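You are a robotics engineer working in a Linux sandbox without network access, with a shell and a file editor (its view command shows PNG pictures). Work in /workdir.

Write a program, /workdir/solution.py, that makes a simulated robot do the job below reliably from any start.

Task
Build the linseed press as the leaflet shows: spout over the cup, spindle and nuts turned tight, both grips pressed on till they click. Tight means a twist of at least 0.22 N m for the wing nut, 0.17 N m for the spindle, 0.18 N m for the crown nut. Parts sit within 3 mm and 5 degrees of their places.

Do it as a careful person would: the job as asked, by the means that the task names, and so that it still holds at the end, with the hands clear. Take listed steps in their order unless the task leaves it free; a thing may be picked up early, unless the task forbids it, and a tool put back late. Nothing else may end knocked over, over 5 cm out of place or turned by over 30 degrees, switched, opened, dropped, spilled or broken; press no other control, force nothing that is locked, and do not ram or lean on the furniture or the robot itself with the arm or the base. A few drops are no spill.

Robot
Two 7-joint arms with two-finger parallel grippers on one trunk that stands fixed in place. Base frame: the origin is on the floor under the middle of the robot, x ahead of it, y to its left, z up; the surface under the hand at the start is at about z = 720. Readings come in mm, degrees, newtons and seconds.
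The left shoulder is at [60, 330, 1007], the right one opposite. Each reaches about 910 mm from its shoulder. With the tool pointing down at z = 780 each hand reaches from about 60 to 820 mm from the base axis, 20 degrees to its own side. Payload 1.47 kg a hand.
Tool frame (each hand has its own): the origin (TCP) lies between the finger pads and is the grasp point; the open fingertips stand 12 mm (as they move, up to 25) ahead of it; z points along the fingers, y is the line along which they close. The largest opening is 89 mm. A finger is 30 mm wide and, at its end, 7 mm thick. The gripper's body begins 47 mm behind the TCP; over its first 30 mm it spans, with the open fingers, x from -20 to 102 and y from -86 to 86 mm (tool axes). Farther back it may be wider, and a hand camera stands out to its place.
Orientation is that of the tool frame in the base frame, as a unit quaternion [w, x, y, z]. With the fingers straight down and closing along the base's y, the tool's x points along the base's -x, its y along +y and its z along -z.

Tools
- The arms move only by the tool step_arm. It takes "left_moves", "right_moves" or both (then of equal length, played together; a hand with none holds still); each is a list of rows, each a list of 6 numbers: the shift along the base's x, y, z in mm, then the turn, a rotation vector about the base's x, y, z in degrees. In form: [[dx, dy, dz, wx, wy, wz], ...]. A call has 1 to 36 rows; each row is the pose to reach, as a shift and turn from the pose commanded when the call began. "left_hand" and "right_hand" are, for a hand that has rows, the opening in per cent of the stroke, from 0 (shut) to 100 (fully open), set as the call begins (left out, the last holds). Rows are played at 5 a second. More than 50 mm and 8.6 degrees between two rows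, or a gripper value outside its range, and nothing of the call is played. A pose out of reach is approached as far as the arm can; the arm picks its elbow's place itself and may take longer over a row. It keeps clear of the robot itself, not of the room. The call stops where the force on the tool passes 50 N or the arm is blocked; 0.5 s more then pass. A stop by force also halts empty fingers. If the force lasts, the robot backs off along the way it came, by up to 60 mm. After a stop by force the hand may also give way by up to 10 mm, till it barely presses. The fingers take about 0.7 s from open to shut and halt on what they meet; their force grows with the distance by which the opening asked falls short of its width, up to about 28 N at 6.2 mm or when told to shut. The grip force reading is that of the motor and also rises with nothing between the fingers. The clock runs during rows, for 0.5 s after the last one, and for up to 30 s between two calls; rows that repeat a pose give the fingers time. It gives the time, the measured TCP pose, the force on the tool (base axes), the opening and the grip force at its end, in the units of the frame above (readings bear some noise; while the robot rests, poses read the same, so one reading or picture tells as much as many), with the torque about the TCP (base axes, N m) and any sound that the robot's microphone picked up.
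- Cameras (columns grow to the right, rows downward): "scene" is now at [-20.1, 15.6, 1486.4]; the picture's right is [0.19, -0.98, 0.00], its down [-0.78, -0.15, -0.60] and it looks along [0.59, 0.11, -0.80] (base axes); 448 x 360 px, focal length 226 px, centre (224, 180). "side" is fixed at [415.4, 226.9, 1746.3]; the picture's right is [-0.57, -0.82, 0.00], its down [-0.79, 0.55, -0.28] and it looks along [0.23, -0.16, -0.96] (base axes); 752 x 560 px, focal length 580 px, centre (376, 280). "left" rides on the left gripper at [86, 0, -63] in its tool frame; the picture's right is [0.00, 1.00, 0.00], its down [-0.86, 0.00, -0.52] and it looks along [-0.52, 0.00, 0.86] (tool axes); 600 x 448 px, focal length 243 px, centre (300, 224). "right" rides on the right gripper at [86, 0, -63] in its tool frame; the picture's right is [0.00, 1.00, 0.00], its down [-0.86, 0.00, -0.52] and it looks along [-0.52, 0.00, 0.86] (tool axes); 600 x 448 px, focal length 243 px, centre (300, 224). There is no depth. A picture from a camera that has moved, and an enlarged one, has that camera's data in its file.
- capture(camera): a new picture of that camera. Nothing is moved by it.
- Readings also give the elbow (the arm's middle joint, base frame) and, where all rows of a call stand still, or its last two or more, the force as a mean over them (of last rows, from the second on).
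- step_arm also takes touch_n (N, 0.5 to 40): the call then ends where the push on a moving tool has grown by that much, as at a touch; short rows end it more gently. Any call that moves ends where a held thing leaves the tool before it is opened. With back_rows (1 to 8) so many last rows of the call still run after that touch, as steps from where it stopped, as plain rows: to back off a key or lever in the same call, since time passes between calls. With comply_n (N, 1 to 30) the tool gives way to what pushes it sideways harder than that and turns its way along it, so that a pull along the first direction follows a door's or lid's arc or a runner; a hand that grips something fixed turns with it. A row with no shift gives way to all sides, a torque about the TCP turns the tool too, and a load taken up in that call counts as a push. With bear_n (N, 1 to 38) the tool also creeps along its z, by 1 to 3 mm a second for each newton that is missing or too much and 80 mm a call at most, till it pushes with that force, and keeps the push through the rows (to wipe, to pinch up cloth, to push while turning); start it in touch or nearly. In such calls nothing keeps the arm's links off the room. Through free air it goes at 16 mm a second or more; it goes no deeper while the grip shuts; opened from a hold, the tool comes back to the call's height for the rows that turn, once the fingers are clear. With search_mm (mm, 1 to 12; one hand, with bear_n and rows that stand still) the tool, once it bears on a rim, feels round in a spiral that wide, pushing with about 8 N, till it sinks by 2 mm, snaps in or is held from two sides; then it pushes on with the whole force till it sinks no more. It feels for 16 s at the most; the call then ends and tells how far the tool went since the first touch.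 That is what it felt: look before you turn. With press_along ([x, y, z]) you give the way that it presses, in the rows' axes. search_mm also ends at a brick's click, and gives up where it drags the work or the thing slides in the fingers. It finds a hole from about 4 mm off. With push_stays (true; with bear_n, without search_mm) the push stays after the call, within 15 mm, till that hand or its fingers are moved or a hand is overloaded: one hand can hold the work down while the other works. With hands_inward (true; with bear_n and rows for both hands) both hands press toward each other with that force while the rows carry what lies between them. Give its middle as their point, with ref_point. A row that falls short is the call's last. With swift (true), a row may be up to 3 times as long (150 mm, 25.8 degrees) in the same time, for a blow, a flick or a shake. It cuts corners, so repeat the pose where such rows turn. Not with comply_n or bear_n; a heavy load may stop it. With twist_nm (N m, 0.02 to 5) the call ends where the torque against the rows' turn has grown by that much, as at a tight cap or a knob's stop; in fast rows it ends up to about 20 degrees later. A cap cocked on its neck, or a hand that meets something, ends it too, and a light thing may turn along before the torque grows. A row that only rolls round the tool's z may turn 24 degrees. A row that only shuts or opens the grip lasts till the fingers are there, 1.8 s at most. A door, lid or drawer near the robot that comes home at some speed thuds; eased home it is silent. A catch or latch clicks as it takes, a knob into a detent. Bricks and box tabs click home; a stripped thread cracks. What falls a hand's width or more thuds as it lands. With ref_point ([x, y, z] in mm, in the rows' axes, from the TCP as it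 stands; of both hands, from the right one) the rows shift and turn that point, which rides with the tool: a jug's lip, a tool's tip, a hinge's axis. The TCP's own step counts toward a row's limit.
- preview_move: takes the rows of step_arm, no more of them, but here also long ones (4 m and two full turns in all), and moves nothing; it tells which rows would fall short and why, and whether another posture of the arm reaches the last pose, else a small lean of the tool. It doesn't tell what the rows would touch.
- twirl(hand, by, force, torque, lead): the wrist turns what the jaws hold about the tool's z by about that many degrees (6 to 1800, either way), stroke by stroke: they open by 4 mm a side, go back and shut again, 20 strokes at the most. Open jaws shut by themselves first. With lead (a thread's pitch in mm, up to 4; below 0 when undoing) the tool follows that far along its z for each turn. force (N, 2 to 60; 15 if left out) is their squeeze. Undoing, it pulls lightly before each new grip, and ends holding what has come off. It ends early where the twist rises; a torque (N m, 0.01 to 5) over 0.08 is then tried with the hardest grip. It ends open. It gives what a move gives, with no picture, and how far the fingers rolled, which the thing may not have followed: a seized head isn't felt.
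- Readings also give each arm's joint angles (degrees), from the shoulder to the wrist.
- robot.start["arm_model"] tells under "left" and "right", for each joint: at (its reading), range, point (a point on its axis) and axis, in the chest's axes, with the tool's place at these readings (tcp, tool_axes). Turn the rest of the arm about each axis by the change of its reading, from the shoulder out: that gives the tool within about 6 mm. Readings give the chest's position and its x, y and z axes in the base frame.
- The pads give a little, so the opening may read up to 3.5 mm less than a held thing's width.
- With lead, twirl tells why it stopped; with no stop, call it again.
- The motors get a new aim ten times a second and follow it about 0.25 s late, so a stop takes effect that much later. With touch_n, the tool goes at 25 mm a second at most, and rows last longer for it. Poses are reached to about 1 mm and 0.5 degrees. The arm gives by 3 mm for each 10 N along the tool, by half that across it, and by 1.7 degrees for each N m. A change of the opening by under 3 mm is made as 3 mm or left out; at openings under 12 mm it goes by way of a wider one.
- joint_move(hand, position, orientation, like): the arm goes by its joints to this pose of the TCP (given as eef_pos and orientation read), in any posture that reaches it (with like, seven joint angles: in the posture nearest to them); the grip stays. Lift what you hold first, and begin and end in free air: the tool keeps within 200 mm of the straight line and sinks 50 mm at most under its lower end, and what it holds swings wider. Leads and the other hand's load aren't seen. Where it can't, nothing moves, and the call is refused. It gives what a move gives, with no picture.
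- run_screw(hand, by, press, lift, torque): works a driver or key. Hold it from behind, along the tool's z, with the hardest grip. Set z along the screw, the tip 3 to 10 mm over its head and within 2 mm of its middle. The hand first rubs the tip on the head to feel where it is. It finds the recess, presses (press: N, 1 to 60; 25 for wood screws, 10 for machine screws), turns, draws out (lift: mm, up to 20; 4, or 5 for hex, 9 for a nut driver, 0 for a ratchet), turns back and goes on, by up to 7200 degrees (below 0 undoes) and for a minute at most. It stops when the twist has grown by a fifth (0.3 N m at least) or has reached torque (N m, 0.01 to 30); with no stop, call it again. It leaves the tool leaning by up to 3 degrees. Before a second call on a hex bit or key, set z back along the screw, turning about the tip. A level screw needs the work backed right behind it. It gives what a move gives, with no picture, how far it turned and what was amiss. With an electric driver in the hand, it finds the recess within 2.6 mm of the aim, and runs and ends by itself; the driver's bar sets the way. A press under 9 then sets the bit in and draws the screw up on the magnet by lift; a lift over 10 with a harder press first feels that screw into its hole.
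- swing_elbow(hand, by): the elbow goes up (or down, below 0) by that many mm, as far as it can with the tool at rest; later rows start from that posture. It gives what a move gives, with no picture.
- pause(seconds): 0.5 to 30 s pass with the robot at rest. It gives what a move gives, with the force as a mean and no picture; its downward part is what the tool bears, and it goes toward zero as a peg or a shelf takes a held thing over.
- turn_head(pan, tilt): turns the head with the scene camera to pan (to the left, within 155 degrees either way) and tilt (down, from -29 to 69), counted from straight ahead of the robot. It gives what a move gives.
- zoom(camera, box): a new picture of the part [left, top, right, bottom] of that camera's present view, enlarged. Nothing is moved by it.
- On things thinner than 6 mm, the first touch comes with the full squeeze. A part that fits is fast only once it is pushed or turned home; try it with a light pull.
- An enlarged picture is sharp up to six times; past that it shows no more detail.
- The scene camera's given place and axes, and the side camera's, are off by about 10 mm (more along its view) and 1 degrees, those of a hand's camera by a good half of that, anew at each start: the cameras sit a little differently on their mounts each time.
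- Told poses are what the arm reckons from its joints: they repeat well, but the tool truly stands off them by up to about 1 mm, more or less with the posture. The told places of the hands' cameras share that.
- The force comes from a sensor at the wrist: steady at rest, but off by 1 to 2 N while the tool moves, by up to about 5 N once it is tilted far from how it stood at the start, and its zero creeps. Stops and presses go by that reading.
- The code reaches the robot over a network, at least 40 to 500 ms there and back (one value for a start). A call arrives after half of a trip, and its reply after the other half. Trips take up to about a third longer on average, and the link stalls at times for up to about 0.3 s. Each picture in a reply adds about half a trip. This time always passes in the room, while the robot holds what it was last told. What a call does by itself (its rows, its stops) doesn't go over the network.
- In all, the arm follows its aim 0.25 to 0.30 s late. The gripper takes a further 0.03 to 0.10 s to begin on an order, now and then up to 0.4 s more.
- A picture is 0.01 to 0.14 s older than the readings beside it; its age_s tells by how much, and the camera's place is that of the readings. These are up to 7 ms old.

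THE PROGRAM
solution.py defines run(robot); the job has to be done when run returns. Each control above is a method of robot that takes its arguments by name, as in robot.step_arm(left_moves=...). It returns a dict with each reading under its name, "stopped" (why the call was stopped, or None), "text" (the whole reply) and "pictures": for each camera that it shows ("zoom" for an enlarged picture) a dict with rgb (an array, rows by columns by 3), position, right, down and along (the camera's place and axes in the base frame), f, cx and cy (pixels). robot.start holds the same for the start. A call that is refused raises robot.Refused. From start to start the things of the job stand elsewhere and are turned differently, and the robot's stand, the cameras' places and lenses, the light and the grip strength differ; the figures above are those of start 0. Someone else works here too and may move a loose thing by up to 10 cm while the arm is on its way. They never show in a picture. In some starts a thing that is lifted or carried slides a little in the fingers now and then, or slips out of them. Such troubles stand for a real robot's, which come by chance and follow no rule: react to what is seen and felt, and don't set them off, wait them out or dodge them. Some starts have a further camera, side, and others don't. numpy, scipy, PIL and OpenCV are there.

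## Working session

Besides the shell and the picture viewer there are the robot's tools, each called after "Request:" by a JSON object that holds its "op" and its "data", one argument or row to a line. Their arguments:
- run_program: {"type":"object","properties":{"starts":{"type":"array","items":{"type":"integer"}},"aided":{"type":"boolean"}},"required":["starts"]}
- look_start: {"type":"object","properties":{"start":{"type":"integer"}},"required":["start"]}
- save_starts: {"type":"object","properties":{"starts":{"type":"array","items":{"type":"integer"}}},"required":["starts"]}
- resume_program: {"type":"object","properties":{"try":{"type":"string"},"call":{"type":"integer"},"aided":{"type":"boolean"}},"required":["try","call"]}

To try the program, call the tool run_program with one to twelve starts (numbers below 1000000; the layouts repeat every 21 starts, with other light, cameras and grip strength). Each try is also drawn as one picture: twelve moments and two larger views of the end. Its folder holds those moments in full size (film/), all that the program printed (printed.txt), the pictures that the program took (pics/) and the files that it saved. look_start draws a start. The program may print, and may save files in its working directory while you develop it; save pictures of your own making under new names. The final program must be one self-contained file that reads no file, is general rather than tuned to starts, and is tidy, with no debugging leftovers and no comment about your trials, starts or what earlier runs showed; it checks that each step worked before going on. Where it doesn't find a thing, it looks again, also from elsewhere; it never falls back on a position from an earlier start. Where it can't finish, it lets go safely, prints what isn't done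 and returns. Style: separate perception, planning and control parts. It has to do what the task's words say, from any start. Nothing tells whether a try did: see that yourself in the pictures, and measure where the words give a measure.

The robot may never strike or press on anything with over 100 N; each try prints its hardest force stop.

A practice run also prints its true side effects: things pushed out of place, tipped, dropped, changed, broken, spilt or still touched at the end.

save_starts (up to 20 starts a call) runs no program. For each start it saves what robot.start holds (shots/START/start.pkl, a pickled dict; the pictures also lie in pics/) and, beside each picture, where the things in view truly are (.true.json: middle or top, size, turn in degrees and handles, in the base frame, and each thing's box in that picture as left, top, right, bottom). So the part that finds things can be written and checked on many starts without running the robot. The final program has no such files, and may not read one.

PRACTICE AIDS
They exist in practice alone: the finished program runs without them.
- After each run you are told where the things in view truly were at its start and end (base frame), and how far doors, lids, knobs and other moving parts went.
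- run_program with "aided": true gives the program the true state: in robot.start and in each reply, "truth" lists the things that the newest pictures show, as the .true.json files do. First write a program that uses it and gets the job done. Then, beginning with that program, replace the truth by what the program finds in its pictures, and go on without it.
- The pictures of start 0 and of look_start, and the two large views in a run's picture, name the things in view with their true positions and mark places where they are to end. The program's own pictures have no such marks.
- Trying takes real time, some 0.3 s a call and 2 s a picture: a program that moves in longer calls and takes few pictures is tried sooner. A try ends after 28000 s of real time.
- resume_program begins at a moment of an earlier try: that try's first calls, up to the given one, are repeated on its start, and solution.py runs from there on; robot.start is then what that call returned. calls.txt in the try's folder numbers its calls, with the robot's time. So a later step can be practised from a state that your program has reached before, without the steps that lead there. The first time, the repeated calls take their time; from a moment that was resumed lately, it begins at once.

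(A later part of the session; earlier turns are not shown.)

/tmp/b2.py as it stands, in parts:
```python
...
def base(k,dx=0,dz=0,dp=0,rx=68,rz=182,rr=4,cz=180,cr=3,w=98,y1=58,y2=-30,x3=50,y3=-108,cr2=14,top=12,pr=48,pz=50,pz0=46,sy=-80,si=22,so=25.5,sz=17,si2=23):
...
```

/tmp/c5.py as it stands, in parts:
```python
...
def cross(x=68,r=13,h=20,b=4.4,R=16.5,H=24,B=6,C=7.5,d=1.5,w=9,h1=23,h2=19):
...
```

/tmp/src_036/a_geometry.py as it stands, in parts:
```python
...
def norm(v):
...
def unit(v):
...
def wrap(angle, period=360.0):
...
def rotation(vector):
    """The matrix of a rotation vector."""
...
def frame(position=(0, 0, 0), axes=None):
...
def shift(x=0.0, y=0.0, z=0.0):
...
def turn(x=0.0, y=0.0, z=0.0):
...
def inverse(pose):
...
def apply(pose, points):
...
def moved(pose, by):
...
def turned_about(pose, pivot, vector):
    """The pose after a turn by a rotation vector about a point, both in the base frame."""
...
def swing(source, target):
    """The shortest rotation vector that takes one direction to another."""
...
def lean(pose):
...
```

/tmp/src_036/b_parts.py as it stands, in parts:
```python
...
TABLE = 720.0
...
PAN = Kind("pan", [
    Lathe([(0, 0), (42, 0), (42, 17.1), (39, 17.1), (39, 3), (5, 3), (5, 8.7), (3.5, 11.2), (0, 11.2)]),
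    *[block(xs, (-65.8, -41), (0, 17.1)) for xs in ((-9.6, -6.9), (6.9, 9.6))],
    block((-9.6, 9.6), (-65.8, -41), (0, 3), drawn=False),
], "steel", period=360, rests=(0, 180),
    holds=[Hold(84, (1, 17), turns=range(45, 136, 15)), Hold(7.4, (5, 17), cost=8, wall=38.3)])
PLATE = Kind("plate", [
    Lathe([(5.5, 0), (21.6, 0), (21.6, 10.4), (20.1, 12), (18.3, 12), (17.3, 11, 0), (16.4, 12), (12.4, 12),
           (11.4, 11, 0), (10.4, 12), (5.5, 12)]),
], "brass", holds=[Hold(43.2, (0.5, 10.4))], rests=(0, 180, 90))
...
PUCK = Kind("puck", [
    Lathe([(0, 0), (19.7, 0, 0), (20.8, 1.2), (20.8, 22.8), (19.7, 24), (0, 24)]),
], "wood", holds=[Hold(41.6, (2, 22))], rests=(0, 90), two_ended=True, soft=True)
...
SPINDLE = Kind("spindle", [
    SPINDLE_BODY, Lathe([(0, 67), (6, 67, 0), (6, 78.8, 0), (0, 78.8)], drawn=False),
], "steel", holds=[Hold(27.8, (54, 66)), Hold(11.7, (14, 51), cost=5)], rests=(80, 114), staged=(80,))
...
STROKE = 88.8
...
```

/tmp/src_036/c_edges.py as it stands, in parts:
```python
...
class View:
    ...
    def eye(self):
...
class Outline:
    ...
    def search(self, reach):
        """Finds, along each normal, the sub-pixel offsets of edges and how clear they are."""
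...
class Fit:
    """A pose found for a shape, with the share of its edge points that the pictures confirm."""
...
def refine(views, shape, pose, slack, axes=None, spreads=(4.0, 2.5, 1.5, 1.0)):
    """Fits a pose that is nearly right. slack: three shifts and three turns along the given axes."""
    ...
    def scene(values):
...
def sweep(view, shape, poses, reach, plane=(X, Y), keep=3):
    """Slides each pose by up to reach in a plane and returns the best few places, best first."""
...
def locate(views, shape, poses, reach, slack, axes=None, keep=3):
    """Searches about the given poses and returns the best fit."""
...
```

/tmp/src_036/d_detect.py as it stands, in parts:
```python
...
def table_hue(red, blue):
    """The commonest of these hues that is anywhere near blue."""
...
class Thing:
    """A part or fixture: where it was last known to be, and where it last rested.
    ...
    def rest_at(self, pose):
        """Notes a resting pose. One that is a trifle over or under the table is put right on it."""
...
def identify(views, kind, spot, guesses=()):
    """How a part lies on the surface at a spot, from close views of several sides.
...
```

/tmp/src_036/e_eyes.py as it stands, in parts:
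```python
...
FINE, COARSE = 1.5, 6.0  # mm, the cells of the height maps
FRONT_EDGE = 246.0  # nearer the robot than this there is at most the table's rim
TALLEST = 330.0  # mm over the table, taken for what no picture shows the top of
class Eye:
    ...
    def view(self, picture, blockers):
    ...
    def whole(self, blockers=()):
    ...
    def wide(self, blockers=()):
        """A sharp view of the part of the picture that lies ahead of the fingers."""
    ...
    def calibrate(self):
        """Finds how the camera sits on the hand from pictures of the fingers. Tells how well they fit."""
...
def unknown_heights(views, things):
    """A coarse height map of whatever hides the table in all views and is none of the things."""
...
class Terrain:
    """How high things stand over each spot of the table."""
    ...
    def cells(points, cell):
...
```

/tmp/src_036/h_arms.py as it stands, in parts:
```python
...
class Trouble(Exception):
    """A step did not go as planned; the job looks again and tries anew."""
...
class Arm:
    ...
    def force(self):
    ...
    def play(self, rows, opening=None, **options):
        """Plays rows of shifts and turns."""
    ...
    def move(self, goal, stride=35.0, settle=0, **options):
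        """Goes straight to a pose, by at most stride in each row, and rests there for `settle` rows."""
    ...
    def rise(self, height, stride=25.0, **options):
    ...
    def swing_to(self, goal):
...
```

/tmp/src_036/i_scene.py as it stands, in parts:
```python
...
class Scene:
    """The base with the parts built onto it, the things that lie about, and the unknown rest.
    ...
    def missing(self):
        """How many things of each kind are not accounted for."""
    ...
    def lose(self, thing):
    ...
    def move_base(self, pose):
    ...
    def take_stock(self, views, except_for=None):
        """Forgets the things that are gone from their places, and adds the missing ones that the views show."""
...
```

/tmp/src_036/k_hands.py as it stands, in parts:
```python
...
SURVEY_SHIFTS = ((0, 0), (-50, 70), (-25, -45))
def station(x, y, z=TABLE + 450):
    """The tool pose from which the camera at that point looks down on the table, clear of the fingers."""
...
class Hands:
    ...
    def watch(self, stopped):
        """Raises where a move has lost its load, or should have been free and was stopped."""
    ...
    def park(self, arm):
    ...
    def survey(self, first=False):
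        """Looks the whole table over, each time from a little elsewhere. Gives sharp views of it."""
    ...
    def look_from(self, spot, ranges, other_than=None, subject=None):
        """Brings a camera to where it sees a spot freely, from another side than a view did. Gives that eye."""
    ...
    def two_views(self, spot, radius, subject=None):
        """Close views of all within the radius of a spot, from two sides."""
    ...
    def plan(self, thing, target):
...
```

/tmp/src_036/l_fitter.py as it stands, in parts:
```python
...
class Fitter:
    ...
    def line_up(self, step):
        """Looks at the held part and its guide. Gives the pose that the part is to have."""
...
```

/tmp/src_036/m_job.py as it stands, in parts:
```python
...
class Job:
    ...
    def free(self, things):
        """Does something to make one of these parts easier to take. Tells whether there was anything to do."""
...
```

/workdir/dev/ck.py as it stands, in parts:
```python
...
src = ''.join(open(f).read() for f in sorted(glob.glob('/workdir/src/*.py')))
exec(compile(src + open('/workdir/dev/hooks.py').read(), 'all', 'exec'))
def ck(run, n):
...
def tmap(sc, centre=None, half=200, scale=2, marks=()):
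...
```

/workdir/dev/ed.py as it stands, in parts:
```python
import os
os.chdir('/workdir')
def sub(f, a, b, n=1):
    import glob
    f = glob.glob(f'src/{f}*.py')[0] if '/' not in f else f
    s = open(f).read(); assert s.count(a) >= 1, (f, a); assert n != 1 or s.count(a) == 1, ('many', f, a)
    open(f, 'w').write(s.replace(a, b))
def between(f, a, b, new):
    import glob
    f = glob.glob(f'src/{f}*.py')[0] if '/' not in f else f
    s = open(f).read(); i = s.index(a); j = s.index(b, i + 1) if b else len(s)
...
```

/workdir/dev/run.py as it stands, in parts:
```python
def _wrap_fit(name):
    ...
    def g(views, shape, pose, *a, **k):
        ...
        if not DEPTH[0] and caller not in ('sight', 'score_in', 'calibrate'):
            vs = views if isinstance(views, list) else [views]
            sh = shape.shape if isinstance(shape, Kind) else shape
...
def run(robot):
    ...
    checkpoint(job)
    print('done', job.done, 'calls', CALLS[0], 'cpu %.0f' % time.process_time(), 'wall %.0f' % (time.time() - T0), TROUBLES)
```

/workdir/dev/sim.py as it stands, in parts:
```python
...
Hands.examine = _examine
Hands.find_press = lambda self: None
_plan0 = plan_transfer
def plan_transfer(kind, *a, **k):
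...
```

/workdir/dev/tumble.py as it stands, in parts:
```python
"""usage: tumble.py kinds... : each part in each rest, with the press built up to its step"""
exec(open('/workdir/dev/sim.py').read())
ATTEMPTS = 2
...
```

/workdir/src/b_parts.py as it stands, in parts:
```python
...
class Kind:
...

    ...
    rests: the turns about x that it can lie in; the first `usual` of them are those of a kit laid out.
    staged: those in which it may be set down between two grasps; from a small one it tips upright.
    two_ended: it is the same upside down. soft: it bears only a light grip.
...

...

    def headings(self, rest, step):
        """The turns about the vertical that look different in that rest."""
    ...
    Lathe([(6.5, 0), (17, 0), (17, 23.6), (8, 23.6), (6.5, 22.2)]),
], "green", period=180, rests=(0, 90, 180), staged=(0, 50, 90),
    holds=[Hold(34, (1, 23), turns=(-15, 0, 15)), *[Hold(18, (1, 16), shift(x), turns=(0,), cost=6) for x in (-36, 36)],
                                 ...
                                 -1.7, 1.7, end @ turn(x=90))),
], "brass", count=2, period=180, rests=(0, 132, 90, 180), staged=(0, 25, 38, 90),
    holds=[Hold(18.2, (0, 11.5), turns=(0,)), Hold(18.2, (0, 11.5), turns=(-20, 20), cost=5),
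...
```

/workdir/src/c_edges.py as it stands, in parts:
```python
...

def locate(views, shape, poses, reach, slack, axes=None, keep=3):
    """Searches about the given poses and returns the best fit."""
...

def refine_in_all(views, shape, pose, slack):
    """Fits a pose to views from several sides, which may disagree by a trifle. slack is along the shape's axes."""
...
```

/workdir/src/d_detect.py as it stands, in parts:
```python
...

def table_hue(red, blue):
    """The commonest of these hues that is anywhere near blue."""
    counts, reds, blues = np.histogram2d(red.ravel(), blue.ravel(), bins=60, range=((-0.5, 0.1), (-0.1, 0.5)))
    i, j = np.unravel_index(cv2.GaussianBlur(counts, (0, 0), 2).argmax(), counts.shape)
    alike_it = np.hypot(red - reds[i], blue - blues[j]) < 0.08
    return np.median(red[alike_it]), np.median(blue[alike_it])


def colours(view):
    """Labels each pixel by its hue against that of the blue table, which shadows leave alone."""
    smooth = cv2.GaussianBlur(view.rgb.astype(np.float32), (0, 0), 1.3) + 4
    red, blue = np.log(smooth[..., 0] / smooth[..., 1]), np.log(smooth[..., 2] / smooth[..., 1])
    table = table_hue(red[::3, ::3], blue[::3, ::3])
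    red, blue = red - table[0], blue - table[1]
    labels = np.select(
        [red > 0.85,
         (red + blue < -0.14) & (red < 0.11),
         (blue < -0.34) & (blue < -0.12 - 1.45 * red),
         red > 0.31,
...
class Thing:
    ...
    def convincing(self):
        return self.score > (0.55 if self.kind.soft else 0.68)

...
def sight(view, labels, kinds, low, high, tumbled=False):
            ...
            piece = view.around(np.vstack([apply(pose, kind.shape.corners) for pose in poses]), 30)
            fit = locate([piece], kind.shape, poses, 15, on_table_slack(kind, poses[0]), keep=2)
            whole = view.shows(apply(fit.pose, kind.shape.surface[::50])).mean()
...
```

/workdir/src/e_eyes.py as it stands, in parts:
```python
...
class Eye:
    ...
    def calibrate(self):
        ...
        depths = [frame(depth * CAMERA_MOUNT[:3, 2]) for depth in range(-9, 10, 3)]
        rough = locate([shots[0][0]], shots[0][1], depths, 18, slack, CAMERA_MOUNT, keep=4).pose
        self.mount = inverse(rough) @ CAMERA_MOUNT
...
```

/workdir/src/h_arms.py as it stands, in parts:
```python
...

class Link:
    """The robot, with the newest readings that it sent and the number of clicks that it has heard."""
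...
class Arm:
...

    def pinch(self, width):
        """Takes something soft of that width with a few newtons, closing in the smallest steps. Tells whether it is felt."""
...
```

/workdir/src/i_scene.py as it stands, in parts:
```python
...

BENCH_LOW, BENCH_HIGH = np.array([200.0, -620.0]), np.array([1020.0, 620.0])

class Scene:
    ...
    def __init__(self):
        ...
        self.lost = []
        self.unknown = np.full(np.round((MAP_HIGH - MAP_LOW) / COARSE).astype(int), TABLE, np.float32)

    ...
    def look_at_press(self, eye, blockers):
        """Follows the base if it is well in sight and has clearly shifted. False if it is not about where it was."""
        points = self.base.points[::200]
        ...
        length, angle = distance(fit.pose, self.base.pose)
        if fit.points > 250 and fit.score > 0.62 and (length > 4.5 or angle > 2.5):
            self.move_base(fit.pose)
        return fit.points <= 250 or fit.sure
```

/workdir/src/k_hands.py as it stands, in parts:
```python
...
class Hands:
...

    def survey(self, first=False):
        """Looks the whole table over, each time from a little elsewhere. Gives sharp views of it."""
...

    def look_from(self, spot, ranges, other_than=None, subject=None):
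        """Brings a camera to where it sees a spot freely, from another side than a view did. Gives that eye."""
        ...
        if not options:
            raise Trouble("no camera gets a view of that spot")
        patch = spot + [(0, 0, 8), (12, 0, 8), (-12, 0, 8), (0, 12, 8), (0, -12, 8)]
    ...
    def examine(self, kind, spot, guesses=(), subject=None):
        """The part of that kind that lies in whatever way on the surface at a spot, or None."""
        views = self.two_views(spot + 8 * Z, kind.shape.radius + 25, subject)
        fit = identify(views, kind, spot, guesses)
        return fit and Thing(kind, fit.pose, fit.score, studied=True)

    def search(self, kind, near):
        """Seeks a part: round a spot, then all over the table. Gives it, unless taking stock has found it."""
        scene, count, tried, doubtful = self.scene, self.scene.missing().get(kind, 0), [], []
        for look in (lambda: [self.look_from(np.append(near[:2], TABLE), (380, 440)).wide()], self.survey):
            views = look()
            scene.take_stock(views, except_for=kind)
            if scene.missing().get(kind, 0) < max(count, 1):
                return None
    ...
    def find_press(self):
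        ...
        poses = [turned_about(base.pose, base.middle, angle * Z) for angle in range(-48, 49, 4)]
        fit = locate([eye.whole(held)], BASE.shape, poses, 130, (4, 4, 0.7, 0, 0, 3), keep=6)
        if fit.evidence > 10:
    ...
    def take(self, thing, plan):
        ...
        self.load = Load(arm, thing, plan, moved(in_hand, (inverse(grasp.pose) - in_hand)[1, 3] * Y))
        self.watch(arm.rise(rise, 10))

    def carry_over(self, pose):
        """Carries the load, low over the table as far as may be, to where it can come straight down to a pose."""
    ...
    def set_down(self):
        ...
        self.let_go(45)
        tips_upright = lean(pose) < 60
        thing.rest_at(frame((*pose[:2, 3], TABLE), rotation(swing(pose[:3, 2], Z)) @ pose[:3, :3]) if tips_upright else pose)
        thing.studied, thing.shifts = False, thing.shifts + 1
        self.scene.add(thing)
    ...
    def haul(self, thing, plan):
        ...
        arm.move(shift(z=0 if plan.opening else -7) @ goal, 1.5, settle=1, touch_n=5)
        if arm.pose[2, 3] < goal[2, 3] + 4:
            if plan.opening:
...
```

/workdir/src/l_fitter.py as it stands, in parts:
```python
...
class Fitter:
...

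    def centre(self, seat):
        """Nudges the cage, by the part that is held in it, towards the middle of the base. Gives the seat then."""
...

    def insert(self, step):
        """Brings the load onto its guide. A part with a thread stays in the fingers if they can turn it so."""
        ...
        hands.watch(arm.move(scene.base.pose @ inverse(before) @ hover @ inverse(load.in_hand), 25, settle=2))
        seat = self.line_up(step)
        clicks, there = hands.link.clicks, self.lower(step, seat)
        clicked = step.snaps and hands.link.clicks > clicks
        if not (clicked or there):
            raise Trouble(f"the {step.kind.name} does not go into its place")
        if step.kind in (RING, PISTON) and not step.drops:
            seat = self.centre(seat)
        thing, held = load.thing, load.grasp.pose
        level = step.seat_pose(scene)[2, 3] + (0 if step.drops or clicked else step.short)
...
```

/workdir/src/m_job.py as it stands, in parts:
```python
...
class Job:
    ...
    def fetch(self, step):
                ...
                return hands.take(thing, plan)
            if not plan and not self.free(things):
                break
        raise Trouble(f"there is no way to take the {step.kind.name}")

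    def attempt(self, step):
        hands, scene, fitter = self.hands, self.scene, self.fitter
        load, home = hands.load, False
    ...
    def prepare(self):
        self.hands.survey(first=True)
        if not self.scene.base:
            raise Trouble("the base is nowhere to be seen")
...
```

```bash
cd /workdir && cat runs/02[7-9]*/log.txt runs/03*/log.txt | grep 'FIT identify' | grep -v NONE | python3 -c "
import sys,re,collections
d=collections.defaultdict(list)
for l in sys.stdin:
    m=re.search(r'identify (.*) spot .*\] (0\.\d+) n=(\d+) mid \[(.*)\] lean (\d+)',l)
    if m: d[m.group(1)].append((float(m.group(2)),int(m.group(3)),int(m.group(5)),round(float(m.group(4).split()[2])-720)))
for k,v in d.items(): print(k,len(v),sorted(set(v))[:14])
"; grep -h "0}" runs/036_start*/log.txt | head -0; python3 - <<'E'
import re
L=open('/workdir/runs/029_start1/log.txt').read().split('\n')
E
grep -h -B1 -A3 "left_hand': 0.0" runs/028_start1[27]/log.txt 2>/dev/null | head -0
```

```text
plate 7 [(0.88, 1138, 0, 5), (0.89, 1120, 1, 61), (0.89, 1145, 1, 6), (0.91, 1134, 1, 62), (0.92, 1139, 0, 5), (0.93, 1147, 1, 6), (0.94, 1138, 1, 6)]
ring 34 [(0.71, 954, 164, 17), (0.72, 1586, 1, 12), (0.72, 1682, 0, 11), (0.74, 1661, 1, 11), (0.76, 983, 90, 30), (0.76, 1614, 1, 11), (0.77, 1590, 1, 11), (0.77, 1601, 1, 11), (0.77, 1653, 1, 11), (0.78, 906, 179, 11), (0.78, 1541, 1, 103), (0.78, 1601, 1, 12), (0.79, 1581, 1, 11), (0.8, 1559, 0, 104)]
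piston 24 [(0.73, 364, 1, 111), (0.74, 341, 1, 110), (0.74, 357, 1, 110), (0.75, 343, 1, 110), (0.75, 360, 1, 110), (0.75, 390, 0, 110), (0.76, 338, 1, 111), (0.76, 340, 1, 110), (0.76, 341, 1, 110), (0.76, 363, 1, 110), (0.76, 370, 1, 110), (0.76, 395, 1, 110), (0.77, 333, 1, 111), (0.77, 338, 1, 110)]
pan 52 [(0.72, 986, 1, 8), (0.76, 958, 1, 9), (0.77, 977, 2, 9), (0.78, 956, 2, 8), (0.82, 960, 1, 8), (0.82, 1023, 9, 18), (0.83, 1007, 1, 9), (0.84, 1007, 1, 9), (0.84, 1008, 1, 9), (0.84, 1009, 1, 8), (0.84, 1009, 1, 9), (0.84, 1013, 1, 9), (0.84, 1014, 1, 9), (0.85, 1004, 1, 9)]
puck 6 [(0.59, 549, 6, 11), (0.67, 453, 1, 81), (0.71, 444, 1, 80), (0.72, 485, 1, 13), (0.73, 451, 1, 80), (0.73, 471, 90, 20)]
spindle 15 [(0.64, 365, 99, 17), (0.7, 370, 80, 12), (0.71, 365, 101, 17), (0.72, 387, 80, 11), (0.73, 360, 80, 11), (0.73, 363, 80, 12), (0.74, 362, 80, 11), (0.75, 357, 80, 11), (0.76, 359, 80, 11), (0.77, 358, 80, 11), (0.78, 358, 80, 12), (0.8, 359, 80, 11), (0.8, 372, 81, 11), (0.81, 373, 81, 11)]
grip 16 [(0.8, 259, 2, 224), (0.8, 395, 84, 12), (0.84, 260, 1, 224), (0.85, 336, 84, 10), (0.88, 232, 1, 225), (0.88, 235, 1, 226), (0.9, 236, 1, 225), (0.9, 241, 1, 226), (0.9, 244, 1, 226), (0.91, 235, 1, 226), (0.91, 239, 1, 226), (0.91, 248, 1, 226), (0.92, 235, 1, 226), (0.92, 239, 1, 226)]
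cup 2 [(0.8, 672, 1, 18), (0.93, 670, 1, 16)]
pillar 6 [(0.57, 360, 84, 4), (0.59, 359, 89, 14), (0.76, 397, 6, 68), (0.86, 430, 64, 36), (0.92, 387, 1, 78), (0.93, 265, 0, 74)]
crosshead 43 [(0.68, 715, 178, 6), (0.68, 723, 4, 14), (0.7, 720, 3, 14), (0.78, 694, 94, 16), (0.78, 696, 94, 17), (0.79, 692, 94, 17), (0.79, 694, 94, 17), (0.79, 696, 93, 17), (0.79, 696, 94, 17), (0.8, 592, 90, 16), (0.8, 652, 0, 12), (0.8, 740, 92, 17), (0.8, 742, 92, 16), (0.81, 735, 91, 17)]
crown nut 3 [(0.77, 341, 178, 10), (0.87, 284, 3, 11), (0.9, 270, 2, 10)]
wing nut 20 [(0.56, 177, 94, 21), (0.61, 441, 179, 11), (0.64, 459, 178, 10), (0.64, 466, 179, 10), (0.65, 448, 179, 10), (0.65, 451, 179, 10), (0.65, 458, 180, 11), (0.65, 461, 178, 10), (0.65, 461, 179, 10), (0.65, 471, 178, 10), (0.66, 451, 179, 11), (0.66, 458, 179, 10), (0.66, 470, 179, 11), (0.66, 474, 178, 11)]
bar 1 [(0.78, 733, 0, 14)]
```

```bash
cd /workdir && python3 - <<'E'
exec(open('/workdir/dev/ed.py').read())
# edges: flat views
between('c_', 'def locate(views', 'def refine_in_all', '''def locate(view, shape, poses, reach, slack, axes=None, keep=3):
    """Searches about the given poses, in the plane of the first two axes, and returns the best fit."""
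    plane = (X, Y) if axes is None else axes[:3, :2].T
    fits = [refine([view], shape, rough.pose, slack, axes) for rough in sweep(view, shape, poses, reach, plane, keep)]
    return max(fits, key=lambda fit: fit.score, default=Fit(poses[0]))


def follow(view, shape, pose, reach, slack, turns=(0,)):
    """Fits a shape that should have this pose, and searches round it where that does not fit well."""
    fit, middle = refine([view], shape, pose, slack), apply(pose, shape.middle)
    planes = [(X, Y)]
    if unit(view.eye - middle)[2] < 0.6:
        planes.append((unit(np.cross(view.eye - middle, Z)), Z))
    poses = [turned_about(pose, middle, angle * Z) for angle in turns]
    for plane in planes if fit.score < 0.82 else ():
        others = [refine([view], shape, rough.pose, slack) for rough in sweep(view, shape, poses, reach, plane)]
        other = max(others, key=lambda other: other.score, default=fit)
        if other.score > fit.score + 0.03 and other.evidence > fit.evidence:
            fit = other
    return fit


''')
sub('d_', 'locate([piece], ', 'locate(piece, ')
sub('e_', 'locate([shots[0][0]], shots[0][1], ', 'locate(*shots[0], ')
sub('k_', 'locate([eye.whole(held)], ', 'locate(eye.whole(held), ')
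sub('d_', '''        return self.score > (0.55 if self.kind.soft else 0.68)''', '''        return self.score > (0.55 if self.kind.soft else 0.6 if self.kind.colour == "brass" else 0.68)''')
# parts
sub('b_', 'rests=(0, 132, 90, 180), staged=(0, 25, 38, 90),', 'rests=(0, 132, 90, 180), staged=(0, 25, 38, 90, 132),')
sub('b_', 'rests=(0, 90, 180), staged=(0, 50, 90),', 'rests=(0, 90, 180), staged=(0, 50, 90, 115),')
sub('b_', 'from a small one it tips upright.', 'from these it tips into the next lower rest.')
sub('b_', '''    def headings(self, rest, step):''', '''    def settled(self, pose):
        """The pose that the part tips into when it is let go on the table like this."""
        rest = max((rest for rest in self.rests if rest < lean(pose) + 8), default=lean(pose))
        if lean(pose) - rest < 8:
            return pose
        pose = turned_about(pose, pose[:3, 3], unit(swing(pose[:3, 2], Z)) * (lean(pose) - rest))
        return moved(pose, (TABLE - apply(pose, self.shape.surface)[:, 2].min()) * Z)

    def headings(self, rest, step):''')
sub('k_', '''        tips_upright = lean(pose) < 60
        thing.rest_at(frame((*pose[:2, 3], TABLE), rotation(swing(pose[:3, 2], Z)) @ pose[:3, :3]) if tips_upright else pose)
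''', '''        thing.rest_at(thing.kind.settled(pose))
''')
# scene
sub('i_', 'np.array([200.0, -620.0])', 'np.array([FRONT_EDGE, -620.0])')
sub('i_', 'astype(int), TABLE, np.float32)', 'astype(int), TABLE + TALLEST, np.float32)')
sub('i_', '''        """Follows the base if it is well in sight and has clearly shifted. False if it is not about where it was."""''',
 '''        """Follows the base if it is well in sight, and evens out small differences. False if it is not about where it was."""''')
sub('i_', '''        if fit.points > 250 and fit.score > 0.62 and (length > 4.5 or angle > 2.5):
            self.move_base(fit.pose)
''', '''        if fit.points > 250 and fit.score > 0.62:
            self.move_base(between(self.base.pose, fit.pose, 1 if length > 4.5 or angle > 2.5 else 0.3))
''')
sub('h_', '''class Link:''', '''class OutOfSight(Trouble):
    """No camera can be brought to see a spot."""


class Link:''')
sub('h_', '''    def pinch(self, width):''', '''    def shut_slowly(self):
        """Shuts the fingers in small steps, as long as they press on nothing. Tells whether they hold something."""
        for opening in np.arange(self.width - 10, 0, -10):
            self.open_to(opening)
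            if self.width > opening + 6 or norm(self.force) > 14:
                break
        return norm(self.force) <= 14

    def pinch(self, width):''')
between('k_', '    def survey(self, first=False):', '    def look_from', '''    def survey(self, except_for=None):
        """Looks the whole table over, each time from a little elsewhere, and takes stock. Gives sharp views."""
        sharp, whole, (ahead, aside) = [], [], SURVEY_SHIFTS[self.surveys % len(SURVEY_SHIFTS)]
        self.surveys += 1
        for arm in self.arms.values():
            if self.scene.base:
                self.park(arm)
                arm.open_to(STROKE)
            else:
                arm.rise(max(TABLE + 360 - arm.pose[2, 3], 0))
        for x in (750, 440):
            for arm in self.arms.values():
                self.watch(arm.swing_to(station(x + ahead, (240 + aside) * np.sign(arm.chain.shoulder[1]))))
                if not self.scene.base and x == 750 and arm.eye.calibrate() < 0.55 and self.surveys < 3:
                    raise Trouble("the fingers are not clearly seen")
                sharp.append(arm.eye.wide())
                whole.append(arm.eye.whole())
        self.scene.take_stock(sharp, except_for)
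        self.scene.unknown = np.minimum(self.scene.unknown, unknown_heights(whole, self.scene.things))
        return sharp

    def glance(self, spot, except_for):
        """Looks over the table round a spot, if a camera gets there, and takes stock. Gives sharp views."""
        views = []
        with contextlib.suppress(OutOfSight):
            views.append(self.look_from(np.append(spot[:2], TABLE), (380, 440)).wide())
            self.scene.take_stock(views, except_for)
        return views

''')
sub('k_', 'raise Trouble("no camera gets a view of that spot")', 'raise OutOfSight("no camera gets a view of that spot")')
sub('k_', '''        views = self.two_views(spot + 8 * Z, kind.shape.radius + 25, subject)
        fit = identify(views, kind, spot, guesses)
        return fit and Thing(kind, fit.pose, fit.score, studied=True)
''', '''        try:
            views = self.two_views(spot + 8 * Z, kind.shape.radius + 25, subject)
        except OutOfSight:
            return None
        fit = identify(views, kind, spot, guesses)
        return fit and Thing(kind, fit.pose, fit.score, studied=True)
''')
sub('k_', '''        for look in (lambda: [self.look_from(np.append(near[:2], TABLE), (380, 440)).wide()], self.survey):
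            views = look()
            scene.take_stock(views, except_for=kind)
''', '''        for look in (functools.partial(self.glance, near), self.survey):
            views = look(except_for=kind)
''')
between('k_', '''        if arm.pose[2, 3] < goal[2, 3] + 4:''', '''        arm.rise(rise, 10)

    def draw_near''', '''        if arm.pose[2, 3] < goal[2, 3] + 4 and not plan.opening:
            arm.play(np.outer(np.clip(np.arange(-2, 23) / 22, 0, 1), [*plan.way, 0, 0, 0]), bear_n=8, press_along=[0, 0, -1])
        elif arm.pose[2, 3] < goal[2, 3] + 4:
            if arm.shut_slowly():
                arm.move(moved(arm.aim, plan.way + Z), 5, settle=1)
            arm.open_to(min(arm.width + 14, plan.opening))
        thing.rest_at(moved(thing.pose, (arm.pose - goal)[:3, 3] * (1, 1, 0)))
''')
sub('h_', 'Tells whether they hold something."""\n        for opening in np.arange(self.width - 10, 0, -10):', 'Tells whether they got shut."""\n        for opening in [*np.arange(self.width - 10, 12, -10), 0]:')
sub('m_', '''        self.hands.survey(first=True)
        if not self.scene.base:''', '''        self.hands.survey()
        if self.scene.missing():
            self.hands.survey()
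        if not self.scene.base:''')
sub('m_', '''            if not plan and not self.free(things):
                break
''', '''            if not plan and not self.free(things):
                hands.survey()
                for thing in [thing for thing in scene.loose if thing.kind is step.kind and not thing.studied]:
                    scene.lose(thing)
                break
''')
between('l_', '    def centre(self, seat):', '    def insert', '''    def inward(self, pose, most):
        """The level way from a pose towards the middle of the base, cut to a length."""
        way = (self.scene.base.pose - pose)[:3, 3] * (1, 1, 0)
        return way * min(1, most / max(norm(way), 0.1))

    def centre(self):
        """Eases the held part off its seat and nudges the cage with it towards the middle of the base."""
        arm, way = self.hands.arm, self.inward(self.hands.load.pose, 2)
        arm.rise(0.3 + 0.3 * max(arm.force[2] + 1.5, 0))
        arm.move(moved(arm.aim, way), 0.5, settle=1, touch_n=4)

''')
sub('l_', '''        seat = self.line_up(step)
''', '''        seat = self.line_up(step)
        if step.kind is PUCK:
            seat = moved(seat, self.inward(seat, 0.7))
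''')
sub('l_', '''            seat = self.centre(seat)
''', '''            self.centre()
            seat = frame(load.pose[:3, 3], seat)
''')
sub('dev/sim.py', 'Hands.find_press = lambda self: None', 'Hands.find_press = lambda self: None\nHands.survey = lambda self, except_for=None: []')
sub('dev/hooks.py', "            vs = views if isinstance(views, list) else [views]", "            vs = views if isinstance(views, list) else [views]")
E
grep -n "locate(" src/*.py | cut -c1-160; cat dev/st.py | head -20
```

```text
src/c_edges.py:247:def locate(view, shape, poses, reach, slack, axes=None, keep=3):
src/d_detect.py:167:            fit = locate(piece, kind.shape, poses, 15, on_table_slack(kind, poses[0]), keep=2)
src/e_eyes.py:60:        rough = locate(*shots[0], depths, 18, slack, CAMERA_MOUNT, keep=4).pose
src/k_hands.py:241:        fit = locate(eye.whole(held), BASE.shape, poses, 130, (4, 4, 0.7, 0, 0, 3), keep=6)
import sys,glob,re,collections
pat=sys.argv[1]; what=sys.argv[2]
tab=collections.defaultdict(list)
for f in sorted(glob.glob(f'/workdir/runs/{pat}/log.txt')):
    step=None
    for l in open(f):
        m=re.search(r'STEP (\d+) (.*) cpu',l)
        if m: step=(int(m[1]),m[2])
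        m=re.search(r'FIT '+what+r' [a-z ]+ ([\d.]+) n=(\d+) at .* d \[(.*?)\]',l)
        if m and step:
            d=[float(x) for x in m[3].split()]; tab[step].append(f'{m[1][2:]}/{m[2]}/{(d[0]**2+d[1]**2)**.5:.1f}')
for k in sorted(tab): print(k[0],k[1],' '.join(tab[k][:int(sys.argv[3]) if len(sys.argv)>3 else 11]))Traceback (most recent call last):
  File "<stdin>", line 164, in <module>
  File "<string>", line 6, in sub
AssertionError: ('dev/hooks.py', '            vs = views if isinstance(views, list) else [views]')
```

```bash
cd /workdir && cat >> dev/hooks.py <<'E'
def judge(truth):
    by = collections.defaultdict(list)
    for t in truth or []: by[t['name']].append(t)
    if not by['press base']: return 'no truth'
    b = by['press base'][0]; P = frame((*b['centre'][:2], 720), turn(z=b['yaw'])) @ shift(0, 25); back = inverse(P)
    out = []
    for name, ts in by.items():
        for t in sorted(ts, key=lambda t: t['centre'][2]):
            p = apply(back, t['centre'])
            if name == 'press base' or norm(p[:2]) > 120: continue
            LOG('TRUTH', name, p.round(1), t.get('foot_top_z'), 'yaw', round(wrap(t['yaw'] - b['yaw'])), 'tilt', t.get('tilt'))
            if name in ('drain plate', 'cage ring', 'linseed puck', 'press piston'): out.append(f'{norm(p[:2]):.1f}')
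            if (t.get('tilt') or 0) > 2 and t['tilt'] < 178: out.append(f'TILT {name} {t["tilt"]}')
    return ' '.join(out)
_score_in = Scene.score_in
def _si(self, views, thing):
    r = _score_in(self, views, thing)
    if sys._getframe(2).f_code.co_name == 'look_over' or sys._getframe(1).f_code.co_name == 'look_over': LOG('FINAL', thing.kind.name, r and round(r, 2))
    return r
Scene.score_in = _si
E
python3 - <<'E'
exec(open('/workdir/dev/ed.py').read())
sub('dev/run.py', "    print('done', job.done,", "    if job.done == 20: print('off', judge(spy.truth))\n    print('done', job.done,")
E
cat > dev/surv.py <<'E'
exec(open('/workdir/dev/pics.py').read())
import time
ims=[]
for run in sys.argv[1].split(','):
    sharp, whole, d = survey_views(run); t=time.process_time()
    sc = Scene(); sc.take_stock(sharp); sc.unknown = np.minimum(sc.unknown, unknown_heights(whole, sc.things))
    old = load_scene(d['scene'])
    diff = [(t_.kind.name, t_.middle[:2].round().tolist()) for t_ in sc.things if not any(o.kind is t_.kind and norm((o.middle - t_.middle)[:2]) < 8 for o in old.things)]
    inner = sc.unknown[Terrain.cells(np.array([330., -330]), COARSE)[0]:Terrain.cells(np.array([800., 0]), COARSE)[0], Terrain.cells(np.array([0., -200]), COARSE)[1]:Terrain.cells(np.array([0., 400]), COARSE)[1]]
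    print(run, 'missing', {k.name: n for k, n in sc.missing().items()}, 'new', diff, 'low', [(t_.kind.name, round(t_.score, 2)) for t_ in sc.things if t_.score < .55], 'lumps', int((inner > TABLE).sum()), int(inner.max() - TABLE), f'{time.process_time()-t:.0f}s', flush=True)
    cv2.imwrite(f'/tmp/map_{run}.png', tmap(sc, scale=.4))
E
export OMP_NUM_THREADS=1 OPENBLAS_NUM_THREADS=1
(timeout 570 python3 dev/surv.py 036_start30,036_start13,036_start32,036_start29,036_start27,036_start23,036_start18,036_start17,036_start16,036_start15,036_start14,027_start4 > /tmp/s1.txt 2>&1 & timeout 570 python3 dev/surv.py 029_start9,029_start8,029_start7,029_start6,029_start5,029_start3,029_start2,029_start11,029_start10,029_start1,029_start0,028_start19,028_start12 > /tmp/s2.txt 2>&1; wait); cat /tmp/s1.txt /tmp/s2.txt | cut -c1-330
```

```text
036_start30 missing {} new [('crosshead', [649.0, -187.0]), ('rack', [741.0, -193.0]), ('pillar', [750.0, -252.0]), ('pillar', [732.0, -133.0]), ('spindle', [579.0, -236.0]), ('washer', [352.0, -314.0])] low [] lumps 0 0 15s
036_start13 missing {} new [('spindle', [850.0, -552.0])] low [('spindle', 0.48)] lumps 0 0 14s
036_start32 missing {} new [] low [] lumps 0 0 13s
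036_start29 missing {'pan': 1} new [] low [] lumps 104 70 14s
036_start27 missing {} new [] low [] lumps 0 0 13s
036_start23 missing {} new [] low [] lumps 0 0 15s
036_start18 missing {} new [] low [] lumps 0 0 15s
036_start17 missing {} new [] low [] lumps 0 0 14s
036_start16 missing {} new [] low [] lumps 12 290 15s
036_start15 missing {} new [] low [] lumps 0 0 15s
036_start14 missing {} new [] low [] lumps 0 0 14s
027_start4 missing {'plate': 1} new [] low [] lumps 140 330 14s
029_start9 missing {} new [] low [] lumps 0 0 15s
029_start8 missing {} new [] low [] lumps 0 0 14s
029_start7 missing {} new [] low [('spindle', 0.53)] lumps 0 0 14s
029_start6 missing {} new [] low [] lumps 0 0 14s
029_start5 missing {} new [] low [] lumps 0 0 15s
029_start3 missing {} new [] low [] lumps 0 0 15s
029_start2 missing {} new [] low [] lumps 0 0 15s
029_start11 missing {} new [] low [] lumps 0 0 13s
029_start10 missing {} new [] low [] lumps 0 0 15s
029_start1 missing {} new [] low [] lumps 0 0 15s
029_start0 missing {} new [] low [] lumps 0 0 14s
028_start19 missing {} new [] low [] lumps 0 0 14s
028_start12 missing {} new [] low [] lumps 0 0 14s
```

```bash
cd /workdir && python3 - <<'E'
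exec(open('/workdir/dev/pics.py').read())
vs=[]
for run in ('036_start13','036_start29','027_start4','036_start16'):
    s,w,d=survey_views(run); old=load_scene(d['scene'])
    print(run,{k.name:n for k,n in old.missing().items()},[(t.kind.name,t.middle.round().tolist(),round(t.score,2)) for t in old.loose if t.kind in (SPINDLE,PAN,PLATE)])
    vs.append(s)
show(vs[1:],w=370)
cv2.imwrite('/tmp/m2.png',np.hstack([cv2.imread(f'/tmp/map_{r}.png') for r in ('036_start29','027_start4','036_start16')]))
cv2.imwrite('/tmp/m.png',np.vstack([cv2.imread('/tmp/m.png'),cv2.resize(cv2.imread('/tmp/m2.png'),(1480,317))]))
E
```

```text
036_start13 {} [('pan', [756.0, 49.0, 729.0], 0.83), ('plate', [750.0, 330.0, 726.0], 0.86), ('spindle', [509.0, -313.0, 732.0], 0.58)]
036_start29 {} [('plate', [313.0, 103.0, 726.0], 0.88), ('pan', [720.0, 234.0, 729.0], 0.85), ('spindle', [504.0, -108.0, 732.0], 0.7)]
027_start4 {} [('pan', [700.0, 11.0, 729.0], 0.83), ('plate', [251.0, 194.0, 726.0], 0.87), ('spindle', [702.0, -140.0, 732.0], 0.71)]
036_start16 {} [('pan', [722.0, 116.0, 729.0], 0.74), ('plate', [415.0, 372.0, 726.0], 0.74), ('spindle', [385.0, -272.0, 732.0], 0.66)]
```

View /tmp/m.png

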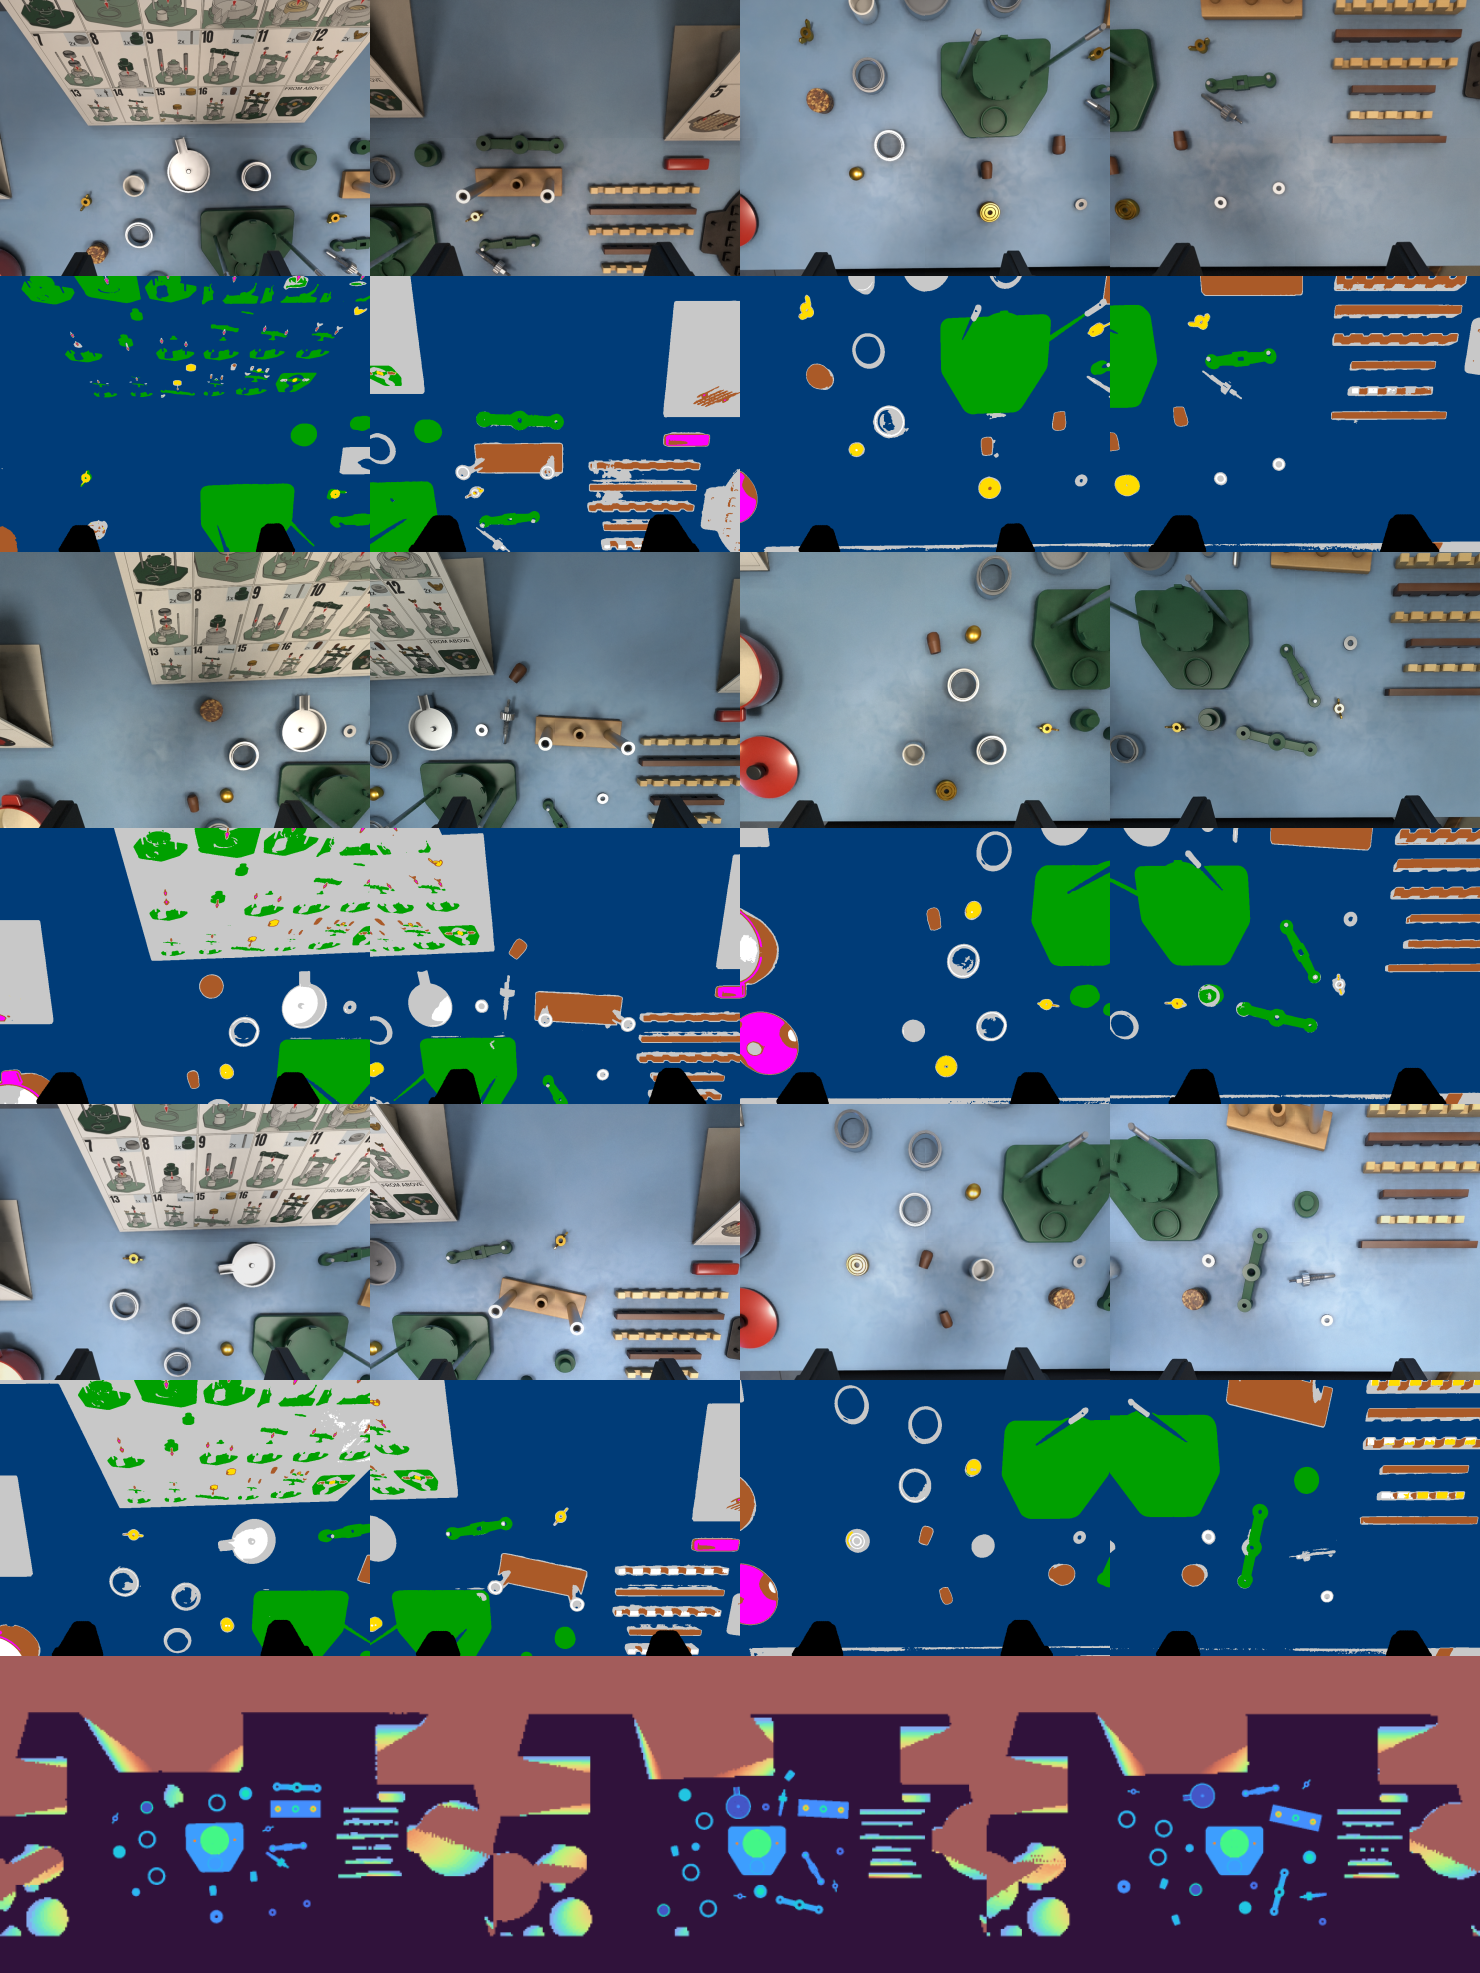

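```bash
cd /workdir && python3 - <<'E'
exec(open('/workdir/dev/ed.py').read())
between('d_', 'def table_hue(red, blue):', '    labels = np.select(', '''def table_hue(red, blue):
    """The table's hue among these: it is the bluest thing that fills much of a picture."""
    blueness = blue - red
    table = np.abs(blueness - np.percentile(blueness, 82)) < 0.06
    for _ in range(3):
        hue = np.median(red[table]), np.median(blue[table])
        table |= np.hypot(red - hue[0], blue - hue[1]) < 0.06
    return hue


def colours(view):
    """Labels each pixel by its hue against that of the blue table, which shadows leave alone."""
    smooth = cv2.GaussianBlur(view.rgb.astype(np.float32), (0, 0), 1.3) + 4
    red, blue = np.log(smooth[..., 0] / smooth[..., 1]), np.log(smooth[..., 2] / smooth[..., 1])
    lit = smooth[..., 1] >= np.percentile(smooth[..., 1], 15)
    table = table_hue(red[lit][::7], blue[lit][::7])
    red, blue = red - table[0], blue - table[1]
''')
sub('i_', 'np.array([FRONT_EDGE, -620.0])', 'np.array([210.0, -620.0])')
E
export OMP_NUM_THREADS=1 OPENBLAS_NUM_THREADS=1
(timeout 570 python3 dev/surv.py 036_start30,036_start13,036_start32,036_start29,036_start27,036_start23,036_start18,036_start17,036_start16,036_start15,036_start14,027_start4,036_start33 > /tmp/s1.txt 2>&1 & timeout 570 python3 dev/surv.py 029_start9,029_start8,029_start7,029_start6,029_start5,029_start3,029_start2,029_start11,029_start10,029_start1,029_start0,028_start19,028_start12 > /tmp/s2.txt 2>&1; wait); cat /tmp/s1.txt /tmp/s2.txt | cut -c1-230
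```

```text
036_start30 missing {} new [('crosshead', [650.0, -188.0]), ('spindle', [579.0, -236.0]), ('rack', [741.0, -193.0]), ('pillar', [750.0, -252.0]), ('pillar', [732.0, -133.0]), ('washer', [352.0, -314.0])] low [] lumps 0 0 12s
036_start13 missing {} new [('spindle', [850.0, -552.0])] low [('spindle', 0.48)] lumps 0 0 12s
036_start32 missing {} new [] low [] lumps 0 0 12s
036_start29 missing {} new [] low [] lumps 0 0 12s
036_start27 missing {} new [] low [] lumps 0 0 12s
036_start23 missing {} new [] low [] lumps 0 0 13s
036_start18 missing {} new [] low [] lumps 0 0 12s
036_start17 missing {} new [] low [] lumps 0 0 12s
036_start16 missing {} new [] low [] lumps 12 290 13s
036_start15 missing {} new [] low [] lumps 0 0 12s
036_start14 missing {} new [] low [] lumps 0 0 12s
027_start4 missing {} new [] low [] lumps 140 330 12s
Traceback (most recent call last):
  File "/workdir/dev/surv.py", line 5, in <module>
    sharp, whole, d = survey_views(run); t=time.process_time()
                      ~~~~~~~~~~~~^^^^^
  File "<string>", line 18, in survey_views
FileNotFoundError: [Errno 2] No such file or directory: '/workdir/runs/036_start33/ck_46.pkl'
029_start9 missing {} new [] low [] lumps 0 0 13s
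029_start8 missing {} new [] low [] lumps 0 0 12s
029_start7 missing {} new [] low [('spindle', 0.53)] lumps 0 0 12s
029_start6 missing {} new [] low [] lumps 0 0 11s
029_start5 missing {} new [] low [] lumps 0 0 12s
029_start3 missing {} new [] low [] lumps 0 0 13s
029_start2 missing {} new [] low [] lumps 0 0 12s
029_start11 missing {} new [] low [] lumps 0 0 12s
029_start10 missing {} new [] low [] lumps 0 0 13s
029_start1 missing {} new [] low [] lumps 0 0 12s
029_start0 missing {} new [] low [] lumps 0 0 13s
028_start19 missing {} new [] low [] lumps 0 0 13s
028_start12 missing {} new [] low [] lumps 0 0 11s
```

```bash
cd /workdir && python3 - <<'E'
exec(open('/workdir/dev/pics.py').read())
s,w,d=survey_views('036_start13')
show([[s[1],s[3]]],w=740)
E
```

```text
(no output)
```

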